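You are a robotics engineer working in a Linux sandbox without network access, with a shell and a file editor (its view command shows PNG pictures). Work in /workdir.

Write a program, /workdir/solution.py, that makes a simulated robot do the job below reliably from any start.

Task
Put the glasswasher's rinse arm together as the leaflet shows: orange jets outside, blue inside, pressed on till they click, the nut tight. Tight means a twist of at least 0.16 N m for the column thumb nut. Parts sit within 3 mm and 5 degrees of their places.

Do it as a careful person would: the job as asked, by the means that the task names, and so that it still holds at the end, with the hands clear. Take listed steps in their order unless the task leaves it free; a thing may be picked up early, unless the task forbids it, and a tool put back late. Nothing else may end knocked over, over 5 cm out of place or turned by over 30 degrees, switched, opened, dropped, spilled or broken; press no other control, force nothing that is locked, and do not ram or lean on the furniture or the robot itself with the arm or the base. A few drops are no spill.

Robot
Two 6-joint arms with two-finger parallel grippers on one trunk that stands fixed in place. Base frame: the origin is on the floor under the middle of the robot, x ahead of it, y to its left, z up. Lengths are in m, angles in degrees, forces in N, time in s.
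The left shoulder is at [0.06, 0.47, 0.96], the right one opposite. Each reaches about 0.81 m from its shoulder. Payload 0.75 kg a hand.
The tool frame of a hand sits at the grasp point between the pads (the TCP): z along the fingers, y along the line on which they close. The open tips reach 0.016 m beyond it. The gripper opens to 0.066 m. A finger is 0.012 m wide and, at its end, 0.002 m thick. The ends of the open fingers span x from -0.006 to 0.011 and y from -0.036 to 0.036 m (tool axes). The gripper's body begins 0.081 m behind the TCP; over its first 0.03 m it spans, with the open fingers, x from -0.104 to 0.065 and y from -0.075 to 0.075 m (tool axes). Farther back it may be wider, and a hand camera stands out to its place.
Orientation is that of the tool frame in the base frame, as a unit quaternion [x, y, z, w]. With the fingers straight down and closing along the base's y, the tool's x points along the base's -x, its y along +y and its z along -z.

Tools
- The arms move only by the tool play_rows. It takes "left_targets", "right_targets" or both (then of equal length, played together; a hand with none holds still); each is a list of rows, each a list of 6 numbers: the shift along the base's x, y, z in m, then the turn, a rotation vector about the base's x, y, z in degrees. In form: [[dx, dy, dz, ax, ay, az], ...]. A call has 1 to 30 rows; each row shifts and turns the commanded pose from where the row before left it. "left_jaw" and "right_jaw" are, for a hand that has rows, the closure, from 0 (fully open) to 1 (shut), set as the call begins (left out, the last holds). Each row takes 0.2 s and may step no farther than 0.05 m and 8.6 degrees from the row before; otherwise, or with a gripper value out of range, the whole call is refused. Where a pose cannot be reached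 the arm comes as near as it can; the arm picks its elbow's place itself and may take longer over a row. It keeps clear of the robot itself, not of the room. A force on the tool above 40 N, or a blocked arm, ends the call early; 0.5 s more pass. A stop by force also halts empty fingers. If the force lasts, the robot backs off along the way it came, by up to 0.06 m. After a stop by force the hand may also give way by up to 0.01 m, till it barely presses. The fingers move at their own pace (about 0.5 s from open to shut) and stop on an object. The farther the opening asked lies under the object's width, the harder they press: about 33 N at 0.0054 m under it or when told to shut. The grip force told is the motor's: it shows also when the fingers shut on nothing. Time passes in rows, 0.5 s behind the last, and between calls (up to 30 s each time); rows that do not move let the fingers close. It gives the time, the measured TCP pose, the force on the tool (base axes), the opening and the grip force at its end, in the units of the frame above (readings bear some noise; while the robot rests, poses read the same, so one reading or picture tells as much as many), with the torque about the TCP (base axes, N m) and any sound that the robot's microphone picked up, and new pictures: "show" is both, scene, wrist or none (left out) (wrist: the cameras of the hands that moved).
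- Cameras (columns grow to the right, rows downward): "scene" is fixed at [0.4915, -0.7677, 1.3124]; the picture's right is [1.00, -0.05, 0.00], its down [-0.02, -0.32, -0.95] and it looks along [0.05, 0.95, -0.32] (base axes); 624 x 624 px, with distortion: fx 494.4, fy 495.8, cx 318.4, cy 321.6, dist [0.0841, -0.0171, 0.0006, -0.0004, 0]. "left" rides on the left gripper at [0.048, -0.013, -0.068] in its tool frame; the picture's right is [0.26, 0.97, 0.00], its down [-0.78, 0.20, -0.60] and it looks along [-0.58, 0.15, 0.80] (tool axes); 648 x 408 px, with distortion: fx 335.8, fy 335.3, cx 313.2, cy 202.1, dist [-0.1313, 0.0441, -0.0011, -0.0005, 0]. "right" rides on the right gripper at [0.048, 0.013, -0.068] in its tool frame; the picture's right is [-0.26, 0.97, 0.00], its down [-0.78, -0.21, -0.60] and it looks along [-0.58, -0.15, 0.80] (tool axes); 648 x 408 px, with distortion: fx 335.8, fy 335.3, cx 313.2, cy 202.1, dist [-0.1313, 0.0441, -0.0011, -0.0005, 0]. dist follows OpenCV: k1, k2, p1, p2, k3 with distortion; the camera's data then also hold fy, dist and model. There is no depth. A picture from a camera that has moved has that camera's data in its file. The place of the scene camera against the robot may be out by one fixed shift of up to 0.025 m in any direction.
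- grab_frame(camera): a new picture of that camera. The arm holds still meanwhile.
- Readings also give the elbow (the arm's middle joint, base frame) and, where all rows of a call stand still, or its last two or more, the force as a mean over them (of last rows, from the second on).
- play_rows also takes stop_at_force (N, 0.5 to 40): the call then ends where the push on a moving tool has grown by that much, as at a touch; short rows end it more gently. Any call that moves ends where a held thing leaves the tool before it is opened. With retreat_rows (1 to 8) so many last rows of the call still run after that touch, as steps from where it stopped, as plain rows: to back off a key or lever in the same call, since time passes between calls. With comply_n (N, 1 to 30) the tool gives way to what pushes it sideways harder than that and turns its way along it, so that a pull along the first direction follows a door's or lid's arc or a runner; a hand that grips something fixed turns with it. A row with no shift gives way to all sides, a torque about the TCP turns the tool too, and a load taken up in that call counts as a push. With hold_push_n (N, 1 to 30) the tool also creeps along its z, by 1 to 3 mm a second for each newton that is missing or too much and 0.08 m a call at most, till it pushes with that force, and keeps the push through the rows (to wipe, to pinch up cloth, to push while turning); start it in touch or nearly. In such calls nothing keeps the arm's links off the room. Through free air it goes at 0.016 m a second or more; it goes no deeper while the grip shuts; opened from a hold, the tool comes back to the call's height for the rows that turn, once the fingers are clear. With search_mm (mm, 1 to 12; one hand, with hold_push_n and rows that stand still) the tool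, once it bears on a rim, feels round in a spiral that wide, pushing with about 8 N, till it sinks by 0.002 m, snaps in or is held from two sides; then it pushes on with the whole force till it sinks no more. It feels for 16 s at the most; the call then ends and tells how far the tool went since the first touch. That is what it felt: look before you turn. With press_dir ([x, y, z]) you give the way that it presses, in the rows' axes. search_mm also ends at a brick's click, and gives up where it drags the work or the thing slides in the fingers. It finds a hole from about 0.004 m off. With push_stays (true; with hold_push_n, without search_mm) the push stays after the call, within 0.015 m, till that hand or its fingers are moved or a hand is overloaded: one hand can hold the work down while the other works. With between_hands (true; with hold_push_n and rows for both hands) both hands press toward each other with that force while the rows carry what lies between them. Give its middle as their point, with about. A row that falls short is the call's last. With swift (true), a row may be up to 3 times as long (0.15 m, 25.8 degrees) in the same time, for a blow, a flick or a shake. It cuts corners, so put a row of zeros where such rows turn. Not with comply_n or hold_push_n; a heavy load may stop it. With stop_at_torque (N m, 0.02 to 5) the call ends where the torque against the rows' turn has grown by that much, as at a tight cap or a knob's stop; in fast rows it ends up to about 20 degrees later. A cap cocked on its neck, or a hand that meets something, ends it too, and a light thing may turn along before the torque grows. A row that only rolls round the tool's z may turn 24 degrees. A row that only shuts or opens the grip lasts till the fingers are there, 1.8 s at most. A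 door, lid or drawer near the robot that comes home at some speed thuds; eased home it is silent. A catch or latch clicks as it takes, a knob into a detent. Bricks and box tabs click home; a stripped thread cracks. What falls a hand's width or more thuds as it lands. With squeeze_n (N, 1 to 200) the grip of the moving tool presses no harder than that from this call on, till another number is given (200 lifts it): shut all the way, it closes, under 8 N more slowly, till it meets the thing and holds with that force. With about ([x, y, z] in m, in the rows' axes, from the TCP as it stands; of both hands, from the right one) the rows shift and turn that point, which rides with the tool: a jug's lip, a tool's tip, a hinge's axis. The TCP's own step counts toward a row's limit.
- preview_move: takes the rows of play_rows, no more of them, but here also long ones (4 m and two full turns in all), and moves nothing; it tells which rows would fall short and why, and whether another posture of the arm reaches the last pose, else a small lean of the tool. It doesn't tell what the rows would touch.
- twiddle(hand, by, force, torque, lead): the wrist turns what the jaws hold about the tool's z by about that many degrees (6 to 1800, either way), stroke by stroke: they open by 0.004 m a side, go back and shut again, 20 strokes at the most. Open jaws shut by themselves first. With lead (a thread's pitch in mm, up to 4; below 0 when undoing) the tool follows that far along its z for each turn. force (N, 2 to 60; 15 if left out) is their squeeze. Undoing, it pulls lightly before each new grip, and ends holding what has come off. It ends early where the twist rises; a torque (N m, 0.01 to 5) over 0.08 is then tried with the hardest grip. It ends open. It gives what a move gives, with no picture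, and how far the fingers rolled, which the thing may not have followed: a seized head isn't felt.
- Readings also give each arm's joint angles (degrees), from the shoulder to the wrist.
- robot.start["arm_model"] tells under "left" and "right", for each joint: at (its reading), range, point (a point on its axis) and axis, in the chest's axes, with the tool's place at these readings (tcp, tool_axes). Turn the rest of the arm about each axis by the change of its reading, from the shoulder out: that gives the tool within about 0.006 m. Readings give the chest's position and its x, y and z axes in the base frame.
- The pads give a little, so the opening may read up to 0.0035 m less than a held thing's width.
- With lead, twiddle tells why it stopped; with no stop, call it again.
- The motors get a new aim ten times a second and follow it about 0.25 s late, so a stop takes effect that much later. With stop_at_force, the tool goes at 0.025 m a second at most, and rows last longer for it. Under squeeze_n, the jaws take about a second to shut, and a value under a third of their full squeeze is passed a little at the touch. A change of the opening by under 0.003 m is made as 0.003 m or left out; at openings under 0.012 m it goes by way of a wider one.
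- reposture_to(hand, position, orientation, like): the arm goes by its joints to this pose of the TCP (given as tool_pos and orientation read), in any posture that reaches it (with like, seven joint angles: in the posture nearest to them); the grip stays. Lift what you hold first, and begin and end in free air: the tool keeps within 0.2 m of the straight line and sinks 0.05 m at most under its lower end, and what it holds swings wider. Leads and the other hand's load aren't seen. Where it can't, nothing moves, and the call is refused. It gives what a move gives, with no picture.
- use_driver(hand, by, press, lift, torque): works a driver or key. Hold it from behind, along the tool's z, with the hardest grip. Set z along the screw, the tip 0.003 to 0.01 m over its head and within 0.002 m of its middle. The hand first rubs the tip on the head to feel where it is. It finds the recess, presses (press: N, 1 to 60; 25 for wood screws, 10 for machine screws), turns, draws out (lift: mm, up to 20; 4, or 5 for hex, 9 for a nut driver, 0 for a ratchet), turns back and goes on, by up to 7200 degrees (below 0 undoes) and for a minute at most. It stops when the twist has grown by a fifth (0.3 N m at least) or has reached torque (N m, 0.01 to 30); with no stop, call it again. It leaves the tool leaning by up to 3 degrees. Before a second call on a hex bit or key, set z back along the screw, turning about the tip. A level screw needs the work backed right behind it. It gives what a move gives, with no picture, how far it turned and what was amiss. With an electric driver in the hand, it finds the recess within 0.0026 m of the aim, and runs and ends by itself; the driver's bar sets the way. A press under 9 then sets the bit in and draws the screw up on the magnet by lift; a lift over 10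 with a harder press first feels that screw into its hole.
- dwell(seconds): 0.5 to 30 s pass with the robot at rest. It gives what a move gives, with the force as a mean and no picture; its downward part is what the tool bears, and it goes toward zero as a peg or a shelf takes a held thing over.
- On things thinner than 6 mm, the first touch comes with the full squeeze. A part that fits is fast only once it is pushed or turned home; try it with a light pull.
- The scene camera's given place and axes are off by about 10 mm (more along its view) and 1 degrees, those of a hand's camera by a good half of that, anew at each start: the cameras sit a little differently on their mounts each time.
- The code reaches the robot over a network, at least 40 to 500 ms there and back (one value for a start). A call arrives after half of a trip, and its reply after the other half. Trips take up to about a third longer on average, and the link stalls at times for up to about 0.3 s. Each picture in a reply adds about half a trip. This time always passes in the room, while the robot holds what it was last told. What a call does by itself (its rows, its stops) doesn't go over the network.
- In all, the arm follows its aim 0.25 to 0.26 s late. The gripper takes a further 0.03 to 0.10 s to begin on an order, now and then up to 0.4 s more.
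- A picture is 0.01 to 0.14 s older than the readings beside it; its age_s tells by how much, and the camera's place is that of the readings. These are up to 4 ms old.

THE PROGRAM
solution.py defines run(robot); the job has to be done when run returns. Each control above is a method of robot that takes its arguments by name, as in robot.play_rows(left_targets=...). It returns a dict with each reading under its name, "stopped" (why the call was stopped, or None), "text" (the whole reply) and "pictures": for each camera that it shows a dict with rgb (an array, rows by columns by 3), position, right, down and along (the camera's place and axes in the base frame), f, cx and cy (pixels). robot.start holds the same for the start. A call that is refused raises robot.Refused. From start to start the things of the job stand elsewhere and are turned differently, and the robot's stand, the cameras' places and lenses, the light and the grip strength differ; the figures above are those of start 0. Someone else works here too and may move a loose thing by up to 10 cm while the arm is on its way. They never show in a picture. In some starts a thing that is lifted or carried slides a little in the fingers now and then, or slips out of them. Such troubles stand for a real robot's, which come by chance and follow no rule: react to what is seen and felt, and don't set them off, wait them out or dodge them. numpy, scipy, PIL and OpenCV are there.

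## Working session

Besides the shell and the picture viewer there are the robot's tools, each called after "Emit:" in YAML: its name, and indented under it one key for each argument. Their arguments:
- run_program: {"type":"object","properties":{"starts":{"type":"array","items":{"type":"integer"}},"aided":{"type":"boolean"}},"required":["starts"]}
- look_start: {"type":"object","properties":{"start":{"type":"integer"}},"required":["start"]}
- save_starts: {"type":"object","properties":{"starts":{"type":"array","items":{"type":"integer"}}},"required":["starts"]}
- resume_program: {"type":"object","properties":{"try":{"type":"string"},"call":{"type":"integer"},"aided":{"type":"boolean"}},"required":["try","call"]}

Start 0 reads:
clock: 0.0
left_tool_pos: [0.2961, 0.1937, 1.1305]
left_orientation: [0.001, 1.0, 0.005, -0.004]
left_force: [-0.1, 0.0, -0.3]
left_moment: [-0.05, -0.03, -0.02]
left_gripper_width: 0.066
left_gripper_force: 0.0
left_joint angles: [49.5, 3.1, 0.0, 72.6, 0.0, 105.1, 49.3]
left_elbow: [0.1093, 0.4121, 1.2559]
right_tool_pos: [0.2728, -0.0942, 1.1298]
right_orientation: [-0.003, 1.0, -0.006, -0.004]
right_force: [0.6, 0.4, 0.0]
right_moment: [-0.02, 0.01, 0.03]
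right_gripper_width: 0.066
right_gripper_force: 0.0
right_joint angles: [60.5, 19.0, 0.0, 50.4, 0.1, 111.4, 60.2]
right_elbow: [0.136, -0.3361, 1.224]
chest position: [-0.0001, -0.0001, 0.9598]
chest axes: [[1.0, 0.0, 0.0], [0.0, 1.0, 0.0], [0.0, 0.0, 1.0]]
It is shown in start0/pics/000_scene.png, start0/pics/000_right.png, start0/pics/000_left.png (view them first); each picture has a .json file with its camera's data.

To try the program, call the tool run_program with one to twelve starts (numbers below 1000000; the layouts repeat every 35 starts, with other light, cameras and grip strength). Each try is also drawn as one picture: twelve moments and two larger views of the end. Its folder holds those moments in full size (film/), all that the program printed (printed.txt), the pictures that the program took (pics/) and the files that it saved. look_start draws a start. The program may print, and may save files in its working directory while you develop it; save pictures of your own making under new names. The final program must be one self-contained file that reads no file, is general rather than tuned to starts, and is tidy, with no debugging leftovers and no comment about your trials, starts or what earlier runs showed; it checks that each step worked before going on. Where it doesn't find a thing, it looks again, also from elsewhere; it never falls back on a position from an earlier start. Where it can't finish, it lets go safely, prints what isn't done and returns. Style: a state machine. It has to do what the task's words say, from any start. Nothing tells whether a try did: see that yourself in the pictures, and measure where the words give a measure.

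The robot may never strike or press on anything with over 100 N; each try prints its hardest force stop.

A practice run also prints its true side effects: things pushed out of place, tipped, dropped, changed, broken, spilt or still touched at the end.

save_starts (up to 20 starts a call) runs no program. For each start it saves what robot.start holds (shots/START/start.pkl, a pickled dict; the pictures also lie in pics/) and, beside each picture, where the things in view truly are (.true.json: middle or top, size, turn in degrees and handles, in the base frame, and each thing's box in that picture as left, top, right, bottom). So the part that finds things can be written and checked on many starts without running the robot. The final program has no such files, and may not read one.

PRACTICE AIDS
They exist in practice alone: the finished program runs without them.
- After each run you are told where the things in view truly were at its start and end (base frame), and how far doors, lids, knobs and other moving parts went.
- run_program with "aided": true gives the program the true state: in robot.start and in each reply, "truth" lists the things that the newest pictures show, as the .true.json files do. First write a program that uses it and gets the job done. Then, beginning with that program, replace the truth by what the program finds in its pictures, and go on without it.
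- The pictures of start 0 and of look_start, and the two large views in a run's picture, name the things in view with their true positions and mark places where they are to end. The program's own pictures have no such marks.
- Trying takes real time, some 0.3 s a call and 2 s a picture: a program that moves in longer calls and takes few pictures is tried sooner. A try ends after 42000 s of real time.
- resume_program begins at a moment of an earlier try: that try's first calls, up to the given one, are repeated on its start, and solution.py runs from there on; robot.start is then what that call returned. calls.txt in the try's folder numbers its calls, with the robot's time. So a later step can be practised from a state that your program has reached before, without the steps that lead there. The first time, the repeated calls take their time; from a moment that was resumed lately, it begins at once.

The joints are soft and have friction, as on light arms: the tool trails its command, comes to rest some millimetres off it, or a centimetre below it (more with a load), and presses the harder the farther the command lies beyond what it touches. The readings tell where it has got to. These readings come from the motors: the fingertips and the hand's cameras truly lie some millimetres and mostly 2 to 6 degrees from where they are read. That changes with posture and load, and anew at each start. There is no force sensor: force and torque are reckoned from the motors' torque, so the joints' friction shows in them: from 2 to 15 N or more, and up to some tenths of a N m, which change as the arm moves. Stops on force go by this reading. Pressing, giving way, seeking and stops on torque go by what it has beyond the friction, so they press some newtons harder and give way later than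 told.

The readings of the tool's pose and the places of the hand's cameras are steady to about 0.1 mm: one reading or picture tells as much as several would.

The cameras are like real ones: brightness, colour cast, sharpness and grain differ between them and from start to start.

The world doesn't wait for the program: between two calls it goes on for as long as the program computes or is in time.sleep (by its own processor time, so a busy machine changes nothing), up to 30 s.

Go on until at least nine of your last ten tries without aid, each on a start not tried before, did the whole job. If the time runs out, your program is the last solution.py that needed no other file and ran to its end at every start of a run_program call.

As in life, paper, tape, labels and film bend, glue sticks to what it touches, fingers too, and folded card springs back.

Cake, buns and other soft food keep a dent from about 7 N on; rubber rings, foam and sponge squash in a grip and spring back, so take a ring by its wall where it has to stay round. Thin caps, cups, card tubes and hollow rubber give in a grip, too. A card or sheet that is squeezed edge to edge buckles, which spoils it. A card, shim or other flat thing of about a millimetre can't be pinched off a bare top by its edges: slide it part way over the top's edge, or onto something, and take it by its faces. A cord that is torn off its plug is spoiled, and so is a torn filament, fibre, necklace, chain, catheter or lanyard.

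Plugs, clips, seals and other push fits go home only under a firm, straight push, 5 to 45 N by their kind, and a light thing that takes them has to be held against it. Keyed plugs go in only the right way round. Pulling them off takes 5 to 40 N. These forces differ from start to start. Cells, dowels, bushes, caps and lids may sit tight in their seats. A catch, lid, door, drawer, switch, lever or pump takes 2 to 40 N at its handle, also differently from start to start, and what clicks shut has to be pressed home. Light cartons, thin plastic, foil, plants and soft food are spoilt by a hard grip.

```bash
cd /workdir; ls -laR . | head -50; for f in start0/pics/*.json; do echo $f; cat $f; echo; done; nproc; free -g; python3 -c "import cv2, scipy, numpy; print(cv2.__version__, scipy.__version__, numpy.__version__)"; pip list 2>/dev/null
```

```text
.:
total 16
drwxr-xr-x  4 agent agent 4096 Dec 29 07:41 .
drwxr-xr-x 22 root  root  4096 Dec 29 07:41 ..
drwxr-xr-x  2 agent agent 4096 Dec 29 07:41 pics
drwxr-xr-x  3 agent agent 4096 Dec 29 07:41 start0

./pics:
total 8
drwxr-xr-x 2 agent agent 4096 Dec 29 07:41 .
drwxr-xr-x 4 agent agent 4096 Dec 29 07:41 ..

./start0:
total 12
drwxr-xr-x 3 agent agent 4096 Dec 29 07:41 .
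drwxr-xr-x 4 agent agent 4096 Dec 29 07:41 ..
drwxr-xr-x 2 agent agent 4096 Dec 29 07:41 pics

./start0/pics:
total 1196
drwxr-xr-x 2 agent agent   4096 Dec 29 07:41 .
drwxr-xr-x 3 agent agent   4096 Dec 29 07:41 ..
-rw-r--r-- 1 agent agent    275 Jan  1  1970 000_left.json
-rw-r--r-- 1 agent agent 347289 Jan  1  1970 000_left.png
-rw-r--r-- 1 agent agent    279 Jan  1  1970 000_right.json
-rw-r--r-- 1 agent agent 308880 Jan  1  1970 000_right.png
-rw-r--r-- 1 agent agent    278 Jan  1  1970 000_scene.json
-rw-r--r-- 1 agent agent 543783 Jan  1  1970 000_scene.png
start0/pics/000_left.json
{"position": [0.2489, 0.179, 1.1986], "right": [-0.255, 0.9668, 0.0142], "down": [0.7826, 0.1976, 0.5905], "along": [0.5681, 0.1617, -0.807], "f": 335.8, "cx": 313.2, "cy": 202.1, "fy": 335.3, "dist": [-0.1313, 0.0441, -0.0011, -0.0005, 0], "model": "radial", "age_s": 0.053}
start0/pics/000_right.json
{"position": [0.2259, -0.0805, 1.1972], "right": [0.2499, 0.9681, -0.014], "down": [0.7831, -0.1936, 0.591], "along": [0.5695, -0.1587, -0.8066], "f": 335.8, "cx": 313.2, "cy": 202.1, "fy": 335.3, "dist": [-0.1313, 0.0441, -0.0011, -0.0005, 0], "model": "radial", "age_s": 0.024}
start0/pics/000_scene.json
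{"position": [0.4915, -0.7677, 1.3124], "right": [0.9988, -0.0489, 0.0], "down": [-0.0156, -0.3191, -0.9476], "along": [0.0463, 0.9465, -0.3195], "f": 494.4, "cx": 318.4, "cy": 321.6, "fy": 495.8, "dist": [0.0841, -0.0171, 0.0006, -0.0004, 0], "model": "radial", "age_s": 0.041}
2
               total        used        free      shared  buff/cache   available
Mem:               3           0           3           0           0           3
Swap:              0           0           0
4.12.0 1.16.1 2.3.5
```

View /workdir/start0/pics/000_scene.png

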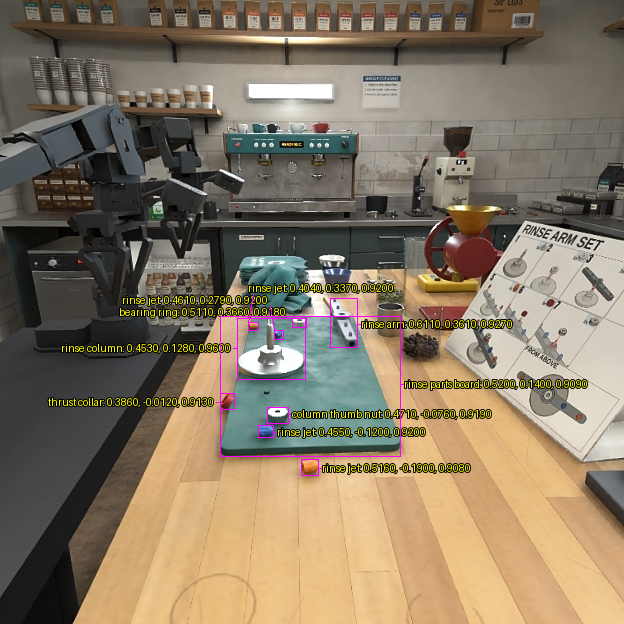

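View /workdir/start0/pics/000_right.png

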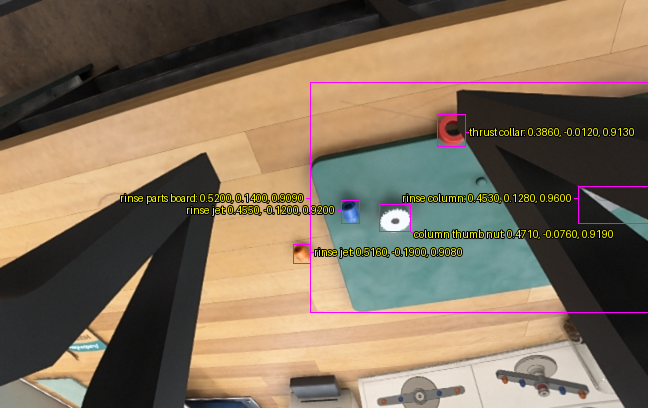

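View /workdir/start0/pics/000_left.png

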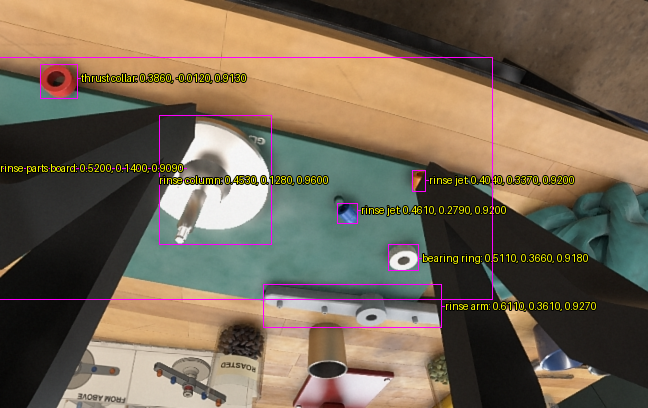

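Emit:
save_starts:
  starts: [0,1,2,3,4,5,6,7,8,9,10,11,12,13,14,15,16,17,18,19]

```text
shots/0: start.pkl, pics/000_scene.true.json, pics/000_right.true.json, pics/000_left.true.json
shots/1: start.pkl, pics/000_scene.true.json, pics/000_right.true.json, pics/000_left.true.json
shots/2: start.pkl, pics/000_scene.true.json, pics/000_right.true.json, pics/000_left.true.json
shots/3: start.pkl, pics/000_scene.true.json, pics/000_right.true.json, pics/000_left.true.json
shots/4: start.pkl, pics/000_scene.true.json, pics/000_right.true.json, pics/000_left.true.json
shots/5: start.pkl, pics/000_scene.true.json, pics/000_right.true.json, pics/000_left.true.json
shots/6: start.pkl, pics/000_scene.true.json, pics/000_right.true.json, pics/000_left.true.json
shots/7: start.pkl, pics/000_scene.true.json, pics/000_right.true.json, pics/000_left.true.json
shots/8: start.pkl, pics/000_scene.true.json, pics/000_right.true.json, pics/000_left.true.json
shots/9: start.pkl, pics/000_scene.true.json, pics/000_right.true.json, pics/000_left.true.json
shots/10: start.pkl, pics/000_scene.true.json, pics/000_right.true.json, pics/000_left.true.json
shots/11: start.pkl, pics/000_scene.true.json, pics/000_right.true.json, pics/000_left.true.json
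shots/12: start.pkl, pics/000_scene.true.json, pics/000_right.true.json, pics/000_left.true.json
shots/13: start.pkl, pics/000_scene.true.json, pics/000_right.true.json, pics/000_left.true.json
shots/14: start.pkl, pics/000_scene.true.json, pics/000_right.true.json, pics/000_left.true.json
shots/15: start.pkl, pics/000_scene.true.json, pics/000_right.true.json, pics/000_left.true.json
shots/16: start.pkl, pics/000_scene.true.json, pics/000_right.true.json, pics/000_left.true.json
shots/17: start.pkl, pics/000_scene.true.json, pics/000_right.true.json, pics/000_left.true.json
shots/18: start.pkl, pics/000_scene.true.json, pics/000_right.true.json, pics/000_left.true.json
shots/19: start.pkl, pics/000_scene.true.json, pics/000_right.true.json, pics/000_left.true.json
```

Emit:
look_start:
  start: 1

```text
clock: 0.0
left_tool_pos: [0.2582, 0.6487, 1.1239]
left_orientation: [-0.001, 1.0, -0.007, -0.008]
left_force: [-0.3, 0.5, -0.5]
left_moment: [-0.05, -0.01, -0.03]
left_gripper_width: 0.066
left_gripper_force: 0.1
left_joint angles: [-42.0, -15.5, 0.0, 94.3, -0.1, 102.5, -41.9]
left_elbow: [0.043, 0.4551, 1.2649]
right_tool_pos: [0.2639, -0.1177, 1.1307]
right_orientation: [-0.002, 1.0, -0.006, -0.003]
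right_force: [0.2, -1.0, -0.9]
right_moment: [0.06, -0.01, 0.02]
right_gripper_width: 0.066
right_gripper_force: 0.1
right_joint angles: [60.0, 12.6, 0.0, 59.8, -0.1, 108.4, 59.8]
right_elbow: [0.1222, -0.363, 1.24]
chest position: [-0.0001, 0.0001, 0.96]
chest axes: [[1.0, 0.0004, 0.0], [-0.0004, 1.0, 0.0], [0.0, 0.0, 1.0]]
pictures: runs/002_start1/pics/000_scene.png, runs/002_start1/pics/000_right.png, runs/002_start1/pics/000_left.png
```

```bash
cd /workdir; ls shots/0 shots/0/pics; cat shots/0/pics/000_scene.true.json; echo; python3 -c "
import pickle
s=pickle.load(open('shots/0/start.pkl','rb'))
for k,v in s.items():
    if k=='pictures':
        for c,p in v.items(): print(c,{a:(b if a!='rgb' else b.shape) for a,b in p.items()})
    else: print(k,v)
"
```

```text
shots/0:
pics
start.pkl

shots/0/pics:
000_left.json
000_left.png
000_left.true.json
000_right.json
000_right.png
000_right.true.json
000_scene.json
000_scene.png
000_scene.true.json
{"time_s": 0.0, "things": [{"name": "rinse column", "centre": [0.453, 0.128, 0.96], "size": [0.128, 0.128, 0.097], "yaw": -112.0, "tilt": 0, "foot_top_z": [0.912, 1.009], "box": [237, 318, 305, 379]}, {"name": "bearing ring", "centre": [0.511, 0.366, 0.918], "size": [0.034, 0.034, 0.012], "yaw": 12.0, "tilt": 0, "foot_top_z": [0.912, 0.924], "box": [292, 318, 306, 327]}, {"name": "rinse arm", "centre": [0.611, 0.361, 0.927], "size": [0.292, 0.042, 0.027], "yaw": -87.0, "tilt": 1, "foot_top_z": [0.912, 0.942], "box": [330, 298, 357, 347]}, {"name": "thrust collar", "centre": [0.386, -0.012, 0.913], "size": [0.026, 0.026, 0.01], "yaw": -166.0, "tilt": 47, "foot_top_z": [0.898, 0.927], "box": [220, 393, 234, 409]}, {"name": "rinse jet", "centre": [0.516, -0.19, 0.908], "size": [0.016, 0.016, 0.02], "yaw": 16.0, "tilt": 90, "foot_top_z":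 [0.9, 0.916], "box": [301, 459, 318, 475]}, {"name": "rinse jet", "centre": [0.461, 0.279, 0.92], "size": [0.016, 0.016, 0.02], "yaw": 124.0, "tilt": 90, "foot_top_z": [0.912, 0.928], "box": [274, 330, 283, 339]}, {"name": "rinse jet", "centre": [0.455, -0.12, 0.92], "size": [0.016, 0.016, 0.02], "yaw": -22.0, "tilt": 90, "foot_top_z": [0.912, 0.928], "box": [258, 425, 273, 437]}, {"name": "rinse jet", "centre": [0.404, 0.337, 0.92], "size": [0.016, 0.016, 0.02], "yaw": 66.0, "tilt": 90, "foot_top_z": [0.912, 0.928], "box": [248, 322, 258, 330]}, {"name": "column thumb nut", "centre": [0.471, -0.076, 0.919], "size": [0.03, 0.03, 0.015], "yaw": 46.0, "tilt": 0, "foot_top_z": [0.912, 0.927], "box": [267, 407, 288, 423]}, {"name": "rinse parts board", "centre": [0.52, 0.14, 0.909], "size": [0.58, 0.255, 0.019], "yaw": -90.0, "tilt": 0, "foot_top_z": [0.9, 0.919], "box": [220, 316, 400, 456]}]}
stopped None
text clock: 0.0
left_tool_pos: [0.2961, 0.1937, 1.1305]
left_orientation: [0.001, 1.0, 0.005, -0.004]
left_force: [-0.1, 0.0, -0.3]
left_moment: [-0.05, -0.03, -0.02]
left_gripper_width: 0.066
left_gripper_force: 0.0
left_joint angles: [49.5, 3.1, 0.0, 72.6, 0.0, 105.1, 49.3]
left_elbow: [0.1093, 0.4121, 1.2559]
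right_tool_pos: [0.2728, -0.0942, 1.1298]
right_orientation: [-0.003, 1.0, -0.006, -0.004]
right_force: [0.6, 0.4, 0.0]
right_moment: [-0.02, 0.01, 0.03]
right_gripper_width: 0.066
right_gripper_force: 0.0
right_joint angles: [60.5, 19.0, 0.0, 50.4, 0.1, 111.4, 60.2]
right_elbow: [0.136, -0.3361, 1.224]
chest position: [-0.0001, -0.0001, 0.9598]
chest axes: [[1.0, 0.0, 0.0], [0.0, 1.0, 0.0], [0.0, 0.0, 1.0]]
clock 0.0
left_tool_pos [0.2961, 0.1937, 1.1305]
left_orientation [0.001, 1.0, 0.005, -0.004]
left_force [-0.1, 0.0, -0.3]
left_moment [-0.05, -0.03, -0.02]
left_gripper_width 0.066
left_gripper_force 0.0
left_joint angles [49.5, 3.1, 0.0, 72.6, 0.0, 105.1, 49.3]
left_elbow [0.1093, 0.4121, 1.2559]
right_tool_pos [0.2728, -0.0942, 1.1298]
right_orientation [-0.003, 1.0, -0.006, -0.004]
right_force [0.6, 0.4, 0.0]
right_moment [-0.02, 0.01, 0.03]
right_gripper_width 0.066
right_gripper_force 0.0
right_joint angles [60.5, 19.0, 0.0, 50.4, 0.1, 111.4, 60.2]
right_elbow [0.136, -0.3361, 1.224]
chest position [-0.0001, -0.0001, 0.9598]
chest axes [[1.0, 0.0, 0.0], [0.0, 1.0, 0.0], [0.0, 0.0, 1.0]]
scene {'position': array([ 0.4915, -0.7677,  1.3124]), 'right': array([ 0.9988, -0.0489,  0.    ]), 'down': array([-0.0156, -0.3191, -0.9476]), 'along': array([ 0.0463,  0.9465, -0.3195]), 'f': 494.4, 'cx': 318.4, 'cy': 321.6, 'fy': 495.8, 'dist': array([ 0.0841, -0.0171,  0.0006, -0.0004,  0.    ]), 'model': 'radial', 'age_s': 0.041, 'rgb': (624, 624, 3)}
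right {'position': array([ 0.2259, -0.0805,  1.1972]), 'right': array([ 0.2499,  0.9681, -0.014 ]), 'down': array([ 0.7831, -0.1936,  0.591 ]), 'along': array([ 0.5695, -0.1587, -0.8066]), 'f': 335.8, 'cx': 313.2, 'cy': 202.1, 'fy': 335.3, 'dist': array([-0.1313,  0.0441, -0.0011, -0.0005,  0.    ]), 'model': 'radial', 'age_s': 0.024, 'rgb': (408, 648, 3)}
left {'position': array([0.2489, 0.179 , 1.1986]), 'right': array([-0.255 ,  0.9668,  0.0142]), 'down': array([0.7826, 0.1976, 0.5905]), 'along': array([ 0.5681,  0.1617, -0.807 ]), 'f': 335.8, 'cx': 313.2, 'cy': 202.1, 'fy': 335.3, 'dist': array([-0.1313,  0.0441, -0.0011, -0.0005,  0.    ]), 'model': 'radial', 'age_s': 0.053, 'rgb': (408, 648, 3)}
arm_model {'left': {'at': [49.5, 3.09, 0.0, 72.62, 0.01, 105.14, 49.31], 'range': [[-175.0, 175.0], [-104.0, 70.0], [0.0, 0.0], [2.0, 178.0], [-175.0, 175.0], [-105.0, 126.0], [-175.0, 175.0]], 'point': [[0.06, 0.47, -0.048], [0.06, 0.47, 0.0], [0.06, 0.47, 0.0], [0.1091, 0.4125, 0.2963], [0.235, 0.2651, 0.3457], [0.298, 0.1914, 0.3704], [0.2969, 0.1926, 0.2656]], 'axis': [[0.0, 0.0, -1.0], [0.7604, 0.6495, 0.0], [0.0, 0.0, 0.0], [0.7604, 0.6495, 0.0], [-0.6294, 0.7368, -0.2468], [0.7604, 0.6495, -0.0001], [0.0098, -0.0113, 0.9999]], 'slides': [False, False, False, False, False, False, False], 'tcp': [0.2961, 0.1937, 0.1707], 'tool_axes': [[-1.0, 0.0023, 0.009], [0.0024, 0.9999, 0.0113], [-0.009, 0.0113, -0.9999]]}, 'right': {'at': [60.47, 19.01, 0.0, 50.44, 0.12, 111.42, 60.19], 'range': [[-175.0, 175.0], [-104.0, 70.0], [0.0, 0.0], [2.0, 178.0], [-175.0, 175.0], [-105.0, 126.0], [-175.0, 175.0]], 'point': [[0.06, -0.47, -0.0481], [0.06, -0.47, 0.0], [0.06, -0.47, 0.0], [0.1359, -0.336, 0.2642], [0.2282, -0.173, 0.3344], [0.2744, -0.0916, 0.3695], [0.2734, -0.0929, 0.2648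]], 'axis': [[0.0, 0.0, 1.0], [-0.8701, 0.4929, 0.0], [0.0, 0.0, 0.0], [-0.8701, 0.4929, 0.0], [0.4615, 0.8147, 0.351], [-0.8704, 0.4923, 0.0019], [-0.0092, -0.0123, -0.9999]], 'slides': [False, False, False, False, False, False, False], 'tcp': [0.2726, -0.094, 0.1698], 'tool_axes': [[-1.0, -0.0049, 0.0085], [-0.005, 0.9999, -0.0123], [-0.0084, -0.0123, -0.9999]]}}
```

Emit:
save_starts:
  starts: [20,21,22,23,24,25,26,27,28,29,30,31,32,33,34,35,36,37,38,39]

```text
shots/20: start.pkl, pics/000_scene.true.json, pics/000_right.true.json, pics/000_left.true.json
shots/21: start.pkl, pics/000_scene.true.json, pics/000_right.true.json, pics/000_left.true.json
shots/22: start.pkl, pics/000_scene.true.json, pics/000_right.true.json, pics/000_left.true.json
shots/23: start.pkl, pics/000_scene.true.json, pics/000_right.true.json, pics/000_left.true.json
shots/24: start.pkl, pics/000_scene.true.json, pics/000_right.true.json, pics/000_left.true.json
shots/25: start.pkl, pics/000_scene.true.json, pics/000_right.true.json, pics/000_left.true.json
shots/26: start.pkl, pics/000_scene.true.json, pics/000_right.true.json, pics/000_left.true.json
shots/27: start.pkl, pics/000_scene.true.json, pics/000_right.true.json, pics/000_left.true.json
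shots/28: start.pkl, pics/000_scene.true.json, pics/000_right.true.json, pics/000_left.true.json
shots/29: start.pkl, pics/000_scene.true.json, pics/000_right.true.json, pics/000_left.true.json
shots/30: start.pkl, pics/000_scene.true.json, pics/000_right.true.json, pics/000_left.true.json
shots/31: start.pkl, pics/000_scene.true.json, pics/000_right.true.json, pics/000_left.true.json
shots/32: start.pkl, pics/000_scene.true.json, pics/000_right.true.json, pics/000_left.true.json
shots/33: start.pkl, pics/000_scene.true.json, pics/000_right.true.json, pics/000_left.true.json
shots/34: start.pkl, pics/000_scene.true.json, pics/000_right.true.json, pics/000_left.true.json
shots/35: start.pkl, pics/000_scene.true.json, pics/000_right.true.json, pics/000_left.true.json
shots/36: start.pkl, pics/000_scene.true.json, pics/000_right.true.json, pics/000_left.true.json
shots/37: start.pkl, pics/000_scene.true.json, pics/000_right.true.json, pics/000_left.true.json
shots/38: start.pkl, pics/000_scene.true.json, pics/000_right.true.json, pics/000_left.true.json
shots/39: start.pkl, pics/000_scene.true.json, pics/000_right.true.json, pics/000_left.true.json
```

View /workdir/runs/002_start1/pics/000_scene.png

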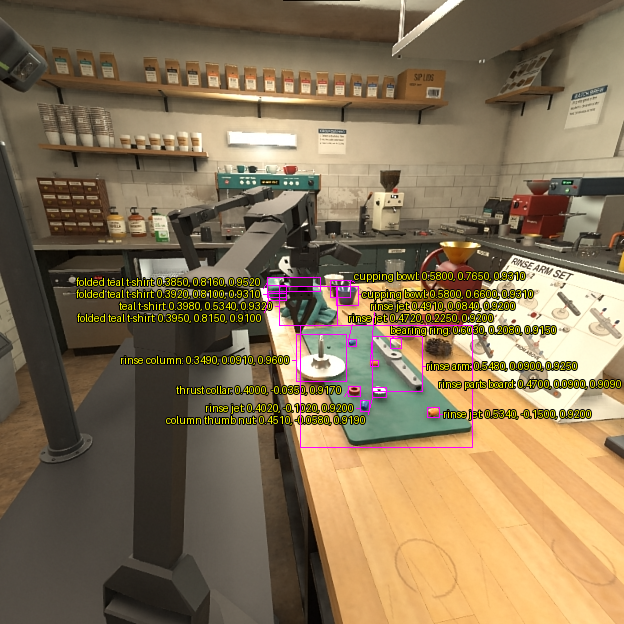

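```bash
cd /workdir; mkdir -p dev; cat > dev/tab.py <<'E'
import json,pickle,numpy as np
for s in range(40):
    T={}
    for c in ['scene','left','right']:
        for t in json.load(open(f'shots/{s}/pics/000_{c}.true.json'))['things']:
            T[(t['name'],tuple(t['centre']))]=t
    st=pickle.load(open(f'shots/{s}/start.pkl','rb'))
    print('==',s,'cam',st['pictures']['scene']['position'],'L',st['left_tool_pos'],'R',st['right_tool_pos'])
    for (n,c),t in sorted(T.items()):
        if any(w in n for w in ['rinse','ring','collar','nut']):
            print('   %-18s'%n,c,t['size'],t['yaw'],t['tilt'],t['foot_top_z'])
E
python3 dev/tab.py > dev/tab.txt; head -150 dev/tab.txt
python3 -c "
import cv2,pickle
s=pickle.load(open('shots/0/start.pkl','rb'))
im=s['pictures']['scene']['rgb'][210:470,430:624][:,:,::-1]
cv2.imwrite('dev/leaf0.png',cv2.resize(im,None,fx=4.5,fy=4.5,interpolation=cv2.INTER_CUBIC))
"
```

```text
== 0 cam [ 0.4915 -0.7677  1.3124] L [0.2961, 0.1937, 1.1305] R [0.2728, -0.0942, 1.1298]
   bearing ring       (0.511, 0.366, 0.918) [0.034, 0.034, 0.012] 12.0 0 [0.912, 0.924]
   column thumb nut   (0.471, -0.076, 0.919) [0.03, 0.03, 0.015] 46.0 0 [0.912, 0.927]
   rinse arm          (0.611, 0.361, 0.927) [0.292, 0.042, 0.027] -87.0 1 [0.912, 0.942]
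   rinse column       (0.453, 0.128, 0.96) [0.128, 0.128, 0.097] -112.0 0 [0.912, 1.009]
   rinse jet          (0.404, 0.337, 0.92) [0.016, 0.016, 0.02] 66.0 90 [0.912, 0.928]
   rinse jet          (0.455, -0.12, 0.92) [0.016, 0.016, 0.02] -22.0 90 [0.912, 0.928]
   rinse jet          (0.461, 0.279, 0.92) [0.016, 0.016, 0.02] 124.0 90 [0.912, 0.928]
   rinse jet          (0.516, -0.19, 0.908) [0.016, 0.016, 0.02] 16.0 90 [0.9, 0.916]
   rinse parts board  (0.52, 0.14, 0.909) [0.58, 0.255, 0.019] -90.0 0 [0.9, 0.919]
   thrust collar      (0.386, -0.012, 0.913) [0.026, 0.026, 0.01] -166.0 47 [0.898, 0.927]
== 1 cam [ 0.1614 -0.7653  1.379 ] L [0.2582, 0.6487, 1.1239] R [0.2639, -0.1177, 1.1307]
   bearing ring       (0.603, 0.208, 0.915) [0.034, 0.034, 0.012] -1.0 37 [0.9, 0.93]
   column thumb nut   (0.451, -0.058, 0.919) [0.03, 0.03, 0.015] -96.0 0 [0.912, 0.927]
   rinse arm          (0.548, 0.09, 0.925) [0.292, 0.042, 0.027] -90.0 0 [0.912, 0.939]
   rinse column       (0.349, 0.091, 0.96) [0.128, 0.128, 0.097] -131.0 0 [0.912, 1.009]
   rinse jet          (0.402, -0.102, 0.92) [0.016, 0.016, 0.02] 151.0 90 [0.91, 0.93]
   rinse jet          (0.472, 0.225, 0.92) [0.016, 0.016, 0.02] 120.0 90 [0.91, 0.93]
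   rinse jet          (0.491, 0.084, 0.92) [0.016, 0.016, 0.02] -111.0 90 [0.91, 0.93]
   rinse jet          (0.534, -0.15, 0.92) [0.016, 0.016, 0.02] 108.0 90 [0.91, 0.93]
   rinse parts board  (0.47, 0.09, 0.909) [0.58, 0.255, 0.019] -90.0 0 [0.9, 0.919]
   thrust collar      (0.4, -0.035, 0.917) [0.026, 0.026, 0.01] -90.0 0 [0.912, 0.922]
== 2 cam [-0.2428 -1.2332  1.2169] L [0.2616, 0.124, 1.1291] R [0.312, -0.1662, 1.1294]
   column thumb nut   (0.437, -0.195, 0.907) [0.03, 0.03, 0.015] -110.0 0 [0.9, 0.915]
   rinse arm          (0.548, 0.14, 0.925) [0.292, 0.042, 0.027] -90.0 0 [0.912, 0.939]
   rinse column       (0.43, 0.14, 0.96) [0.128, 0.128, 0.097] -90.0 0 [0.912, 1.009]
   rinse jet          (0.359, 0.408, 0.92) [0.016, 0.016, 0.02] 29.0 90 [0.912, 0.928]
   rinse jet          (0.399, -0.03, 0.92) [0.016, 0.016, 0.02] -71.0 90 [0.912, 0.928]
   rinse jet          (0.451, 0.265, 0.92) [0.016, 0.016, 0.02] -169.0 90 [0.912, 0.928]
   rinse jet          (0.481, -0.2, 0.908) [0.016, 0.016, 0.02] 76.0 90 [0.9, 0.916]
   rinse parts board  (0.47, 0.14, 0.909) [0.58, 0.255, 0.019] -90.0 0 [0.9, 0.919]
   thrust collar      (0.333, -0.147, 0.912) [0.026, 0.026, 0.01] 144.0 35 [0.897, 0.926]
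== 3 cam [-1.0471 -0.405   1.9624] L [0.2757, 0.0853, 1.1287] R [0.2705, -0.1009, 1.1289]
   bearing ring       (0.427, 0.394, 0.918) [0.034, 0.034, 0.012] 165.0 0 [0.912, 0.924]
   column thumb nut   (0.449, -0.207, 0.907) [0.03, 0.03, 0.015] 30.0 0 [0.9, 0.915]
   rinse arm          (0.556, 0.161, 0.925) [0.292, 0.042, 0.027] -84.0 0 [0.912, 0.939]
   rinse column       (0.43, 0.14, 0.96) [0.128, 0.128, 0.097] -90.0 0 [0.912, 1.009]
   rinse jet          (0.379, -0.131, 0.92) [0.016, 0.016, 0.02] -96.0 90 [0.91, 0.93]
   rinse jet          (0.501, -0.174, 0.908) [0.016, 0.016, 0.02] -166.0 90 [0.9, 0.916]
   rinse parts board  (0.47, 0.14, 0.909) [0.58, 0.255, 0.019] -90.0 0 [0.9, 0.919]
   thrust collar      (0.344, -0.026, 0.917) [0.026, 0.026, 0.01] 143.0 0 [0.912, 0.922]
== 4 cam [ 0.5462 -1.1457  1.2597] L [0.2733, 0.0945, 1.1299] R [0.2686, -0.1063, 1.1301]
   bearing ring       (0.416, 0.367, 0.918) [0.034, 0.034, 0.012] -93.0 0 [0.912, 0.924]
   column thumb nut   (0.492, -0.207, 0.907) [0.03, 0.03, 0.015] -57.0 0 [0.9, 0.915]
   rinse arm          (0.598, 0.14, 0.925) [0.292, 0.042, 0.027] -90.0 0 [0.912, 0.939]
   rinse column       (0.458, 0.146, 0.96) [0.128, 0.128, 0.097] -35.0 0 [0.912, 1.009]
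   rinse jet          (0.397, -0.112, 0.92) [0.016, 0.016, 0.02] 165.0 90 [0.912, 0.928]
   rinse jet          (0.399, -0.164, 0.908) [0.016, 0.016, 0.02] 109.0 90 [0.9, 0.916]
   rinse jet          (0.445, 0.286, 0.92) [0.016, 0.016, 0.02] 137.0 90 [0.912, 0.928]
   rinse jet          (0.485, 0.269, 0.92) [0.016, 0.016, 0.02] 11.0 90 [0.912, 0.928]
   rinse parts board  (0.52, 0.14, 0.909) [0.58, 0.255, 0.019] -90.0 0 [0.9, 0.919]
   thrust collar      (0.515, 0.025, 0.917) [0.026, 0.026, 0.01] -133.0 0 [0.912, 0.922]
== 5 cam [ 0.172  -1.2325  1.3654] L [0.2777, 0.0811, 1.1282] R [0.303, -0.1816, 1.1298]
   bearing ring       (0.485, 0.313, 0.918) [0.034, 0.034, 0.012] 42.0 0 [0.912, 0.924]
   column thumb nut   (0.5, -0.128, 0.919) [0.03, 0.03, 0.015] -21.0 0 [0.912, 0.927]
   rinse arm          (0.548, 0.09, 0.925) [0.292, 0.042, 0.027] -90.0 0 [0.912, 0.939]
   rinse column       (0.43, 0.09, 0.96) [0.128, 0.128, 0.097] -90.0 0 [0.912, 1.009]
   rinse jet          (0.378, 0.298, 0.92) [0.016, 0.016, 0.02] -167.0 90 [0.912, 0.928]
   rinse jet          (0.384, -0.179, 0.92) [0.016, 0.016, 0.02] 166.0 90 [0.912, 0.928]
   rinse jet          (0.445, 0.248, 0.92) [0.016, 0.016, 0.02] -176.0 90 [0.912, 0.928]
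   rinse jet          (0.498, -0.252, 0.908) [0.016, 0.016, 0.02] -113.0 90 [0.9, 0.916]
   rinse parts board  (0.47, 0.09, 0.909) [0.58, 0.255, 0.019] -90.0 0 [0.9, 0.919]
   thrust collar      (0.557, -0.128, 0.917) [0.026, 0.026, 0.01] -21.0 0 [0.912, 0.922]
== 6 cam [ 0.177  -0.4256  2.1585] L [0.2668, 0.1124, 1.1303] R [0.266, -0.1126, 1.13]
   bearing ring       (0.361, 0.015, 0.918) [0.034, 0.034, 0.012] 97.0 0 [0.912, 0.924]
   column thumb nut   (0.399, -0.165, 0.91) [0.03, 0.03, 0.015] -59.0 21 [0.895, 0.924]
   rinse arm          (0.592, 0.133, 0.925) [0.292, 0.042, 0.027] 93.0 0 [0.912, 0.939]
   rinse column       (0.349, 0.135, 0.96) [0.128, 0.128, 0.097] -114.0 0 [0.912, 1.009]
   rinse jet          (0.436, 0.344, 0.92) [0.016, 0.016, 0.02] 96.0 90 [0.91, 0.93]
   rinse jet          (0.464, 0.305, 0.92) [0.016, 0.016, 0.02] 109.0 90 [0.91, 0.93]
   rinse jet          (0.478, -0.001, 0.92) [0.016, 0.016, 0.02] 149.0 90 [0.91, 0.93]
   rinse jet          (0.494, -0.083, 0.92) [0.016, 0.016, 0.02] -144.0 90 [0.91, 0.93]
   rinse parts board  (0.47, 0.14, 0.909) [0.58, 0.255, 0.019] -90.0 0 [0.9, 0.919]
   thrust collar      (0.536, -0.132, 0.917) [0.026, 0.026, 0.01] 26.0 0 [0.912, 0.922]
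== 7 cam [-0.8948 -0.8048  2.0499] L [0.2686, 0.1062, 1.1299] R [0.2708, -0.1006, 1.1302]
   bearing ring       (0.46, 0.337, 0.918) [0.034, 0.034, 0.012] -13.0 0 [0.912, 0.924]
   column thumb nut   (0.421, -0.034, 0.919) [0.03, 0.03, 0.015] -156.0 0 [0.912, 0.927]
   rinse arm          (0.594, 0.119, 0.925) [0.292, 0.042, 0.027] 80.0 0 [0.912, 0.939]
   rinse column       (0.403, 0.132, 0.96) [0.128, 0.128, 0.097] -34.0 0 [0.912, 1.009]
   rinse jet          (0.358, 0.374, 0.92) [0.016, 0.016, 0.02] 61.0 90 [0.912, 0.928]
   rinse jet          (0.366, -0.136, 0.92) [0.016, 0.016, 0.02] -165.0 90 [0.912, 0.928]
   rinse jet          (0.503, -0.177, 0.908) [0.016, 0.016, 0.02] 81.0 90 [0.9, 0.916]
   rinse parts board  (0.47, 0.14, 0.909) [0.58, 0.255, 0.019] -90.0 0 [0.9, 0.919]
   thrust collar      (0.493, 0.011, 0.917) [0.026, 0.026, 0.01] 55.0 0 [0.912, 0.922]
== 8 cam [ 0.0419 -0.4786  2.2369] L [0.3005, 0.4697, 1.157] R [0.2941, -0.1963, 1.1304]
   bearing ring       (0.35, -0.086, 0.918) [0.034, 0.034, 0.012] 49.0 0 [0.912, 0.924]
   column thumb nut   (0.405, -0.222, 0.919) [0.03, 0.03, 0.015] 93.0 0 [0.912, 0.927]
   rinse arm          (0.608, -0.118, 0.924) [0.292, 0.042, 0.027] -130.0 6 [0.899, 0.95]
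   rinse column       (0.363, 0.046, 0.96) [0.128, 0.128, 0.097] -35.0 0 [0.912, 1.009]
   rinse jet          (0.359, -0.27, 0.908) [0.016, 0.016, 0.02] 71.0 90 [0.9, 0.916]
   rinse jet          (0.445, 0.225, 0.92) [0.016, 0.016, 0.02] 158.0 90 [0.91, 0.93]
   rinse jet          (0.445, 0.282, 0.92) [0.016, 0.016, 0.02] 128.0 90 [0.91, 0.93]
   rinse jet          (0.456, -0.11, 0.92) [0.016, 0.016, 0.02] -122.0 90 [0.91, 0.93]
   rinse parts board  (0.47, 0.04, 0.909) [0.58, 0.255, 0.019] -90.0 0 [0.9, 0.919]
   thrust collar      (0.585, 0.041, 0.917) [0.026, 0.026, 0.01] 88.0 0 [0.912, 0.922]
== 9 cam [-0.658  -1.9901  1.3003] L [0.2724, 0.0959, 1.1302] R [0.2567, -0.6505, 1.1259]
   column thumb nut   (0.382, -0.149, 0.919) [0.03, 0.03, 0.015] 7.0 0 [0.912, 0.927]
   rinse arm          (0.548, 0.14, 0.925) [0.292, 0.042, 0.027] -90.0 0 [0.912, 0.939]
   rinse column       (0.366, 0.141, 0.96) [0.128, 0.128, 0.097] -69.0 0 [0.912, 1.009]
   rinse jet          (0.451, 0.254, 0.92) [0.016, 0.016, 0.02] 158.0 90 [0.912, 0.928]
   rinse jet          (0.502, -0.201, 0.908) [0.016, 0.016, 0.02] -34.0 90 [0.9, 0.916]
   rinse jet          (0.516, -0.05, 0.92) [0.016, 0.016, 0.02] 158.0 90 [0.912, 0.928]
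   rinse jet          (0.569, 0.319, 0.92) [0.016, 0.016, 0.02] 159.0 90 [0.912, 0.928]
   rinse parts board  (0.47, 0.14, 0.909) [0.58, 0.255, 0.019] -90.0 0 [0.9, 0.919]
   thrust collar      (0.567, -0.047, 0.917) [0.026, 0.026, 0.01] -142.0 0 [0.912, 0.922]
== 10 cam [-1.0444 -0.675   1.1571] L [0.2695, 0.1058, 1.1297] R [0.3123, -0.1662, 1.1301]
   bearing ring       (0.559, 0.345, 0.918) [0.034, 0.034, 0.012] 99.0 0 [0.912, 0.924]
   column thumb nut   (0.514, -0.127, 0.919) [0.03, 0.03, 0.015] 162.0 0 [0.912, 0.927]
   rinse arm          (0.555, 0.059, 0.925) [0.292, 0.042, 0.027] 77.0 0 [0.912, 0.939]
   rinse column       (0.395, 0.133, 0.96) [0.128, 0.128, 0.097] 166.0 0 [0.912, 1.009]
   rinse jet          (0.375, -0.168, 0.908) [0.016, 0.016, 0.02] 79.0 90 [0.9, 0.916]
   rinse jet          (0.414, -0.095, 0.92) [0.016, 0.016, 0.02] -140.0 90 [0.912, 0.928]
   rinse parts board  (0.47, 0.14, 0.909) [0.58, 0.255, 0.019] -90.0 0 [0.9, 0.919]
   thrust collar      (0.336, -0.071, 0.913) [0.026, 0.026, 0.01] -97.0 46 [0.898, 0.927]
== 11 cam [-0.3269 -1.1485  1.489 ] L [0.3119, 0.1678, 1.13] R [0.2696, -0.1031, 1.1298]
   bearing ring       (0.4, 0.265, 0.918) [0.034, 0.034, 0.012] -90.0 0 [0.912, 0.924]
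   column thumb nut   (0.374, -0.045, 0.919) [0.03, 0.03, 0.015] 31.0 0 [0.912, 0.927]
   rinse arm          (0.555, 0.311, 0.927) [0.292, 0.042, 0.027] -94.0 0 [0.912, 0.941]
   rinse column       (0.388, 0.108, 0.96) [0.128, 0.128, 0.097] -2.0 0 [0.912, 1.009]
   rinse jet          (0.398, 0.394, 0.92) [0.016, 0.016, 0.02] -160.0 90 [0.912, 0.928]
   rinse jet          (0.45, 0.303, 0.92) [0.016, 0.016, 0.02] -56.0 90 [0.912, 0.928]
   rinse jet          (0.48, -0.186, 0.908) [0.016, 0.016, 0.02] -90.0 90 [0.9, 0.916]
   rinse jet          (0.497, -0.026, 0.92) [0.016, 0.016, 0.02] 174.0 90 [0.912, 0.928]
   rinse parts board  (0.47, 0.14, 0.909) [0.58, 0.255, 0.019] -90.0 0 [0.9, 0.919]
   thrust collar      (0.364, 0.35, 0.917) [0.026, 0.026, 0.01] 124.0 0 [0.912, 0.922]
== 12 cam [ 0.0975 -1.1363  1.4564] L [0.2779, 0.0804, 1.1296] R [0.2661, -0.1132, 1.1301]
   bearing ring       (0.357, 0.384, 0.918) [0.034, 0.034, 0.012] 44.0 0 [0.912, 0.924]
   column thumb nut   (0.375, -0.16, 0.91) [0.03, 0.03, 0.015] -123.0 29 [0.894, 0.927]
   rinse arm          (0.529, 0.04, 0.925) [0.292, 0.042, 0.027] -88.0 0 [0.912, 0.939]
   rinse column       (0.358, 0.11, 0.96) [0.128, 0.128, 0.097] 23.0 0 [0.912, 1.009]
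   rinse jet          (0.399, -0.03, 0.92) [0.016, 0.016, 0.02] 100.0 90 [0.91, 0.93]
   rinse jet          (0.452, 0.36, 0.92) [0.016, 0.016, 0.02] -120.0 90 [0.91, 0.93]
   rinse jet          (0.477, 0.281, 0.92) [0.016, 0.016, 0.02] -106.0 90 [0.91, 0.93]
   rinse jet          (0.504, -0.139, 0.92) [0.016, 0.016, 0.02] -119.0 90 [0.91, 0.93]
   rinse parts board  (0.47, 0.14, 0.909) [0.58, 0.255, 0.019] -90.0 0 [0.9, 0.919]
   thrust collar      (0.607, 0.141, 0.912) [0.026, 0.026, 0.01] -115.0 36 [0.897, 0.926]
== 13 cam [ 0.2735 -1.0425  1.7408] L [0.2565, 0.1342, 1.1301] R [0.2657, -0.1135, 1.1306]
   bearing ring       (0.356, 0.325, 0.918) [0.034, 0.034, 0.012] 124.0 0 [0.912, 0.924]
   column thumb nut   (0.348, -0.131, 0.919) [0.03, 0.03, 0.015] -124.0 0 [0.912, 0.927]
   rinse arm          (0.568, 0.112, 0.925) [0.292, 0.042, 0.027] -99.0 0 [0.912, 0.939]
   rinse column       (0.395, 0.085, 0.96) [0.128, 0.128, 0.097] 57.0 0 [0.912, 1.009]
   rinse jet          (0.356, -0.058, 0.92) [0.016, 0.016, 0.02] -175.0 90 [0.912, 0.928]
   rinse jet          (0.446, 0.2, 0.92) [0.016, 0.016, 0.02] -176.0 90 [0.912, 0.928]
   rinse jet          (0.458, 0.282, 0.92) [0.016, 0.016, 0.02] -166.0 90 [0.912, 0.928]
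   rinse jet          (0.498, -0.105, 0.92) [0.016, 0.016, 0.02] 164.0 90 [0.912, 0.928]
   rinse parts board  (0.47, 0.09, 0.909) [0.58, 0.255, 0.019] -90.0 0 [0.9, 0.919]
   thrust collar      (0.542, -0.168, 0.917) [0.026, 0.026, 0.01] -82.0 0 [0.912, 0.922]
== 14 cam [-0.4719 -1.0652  1.5581] L [0.2448, 0.6627, 1.127] R [0.2788, -0.0761, 1.1295]
   column thumb nut   (0.493, 0.028, 0.919) [0.03, 0.03, 0.015] -52.0 0 [0.912, 0.927]
   rinse arm          (0.588, -0.004, 0.925) [0.292, 0.042, 0.027] -102.0 0 [0.912, 0.939]
```

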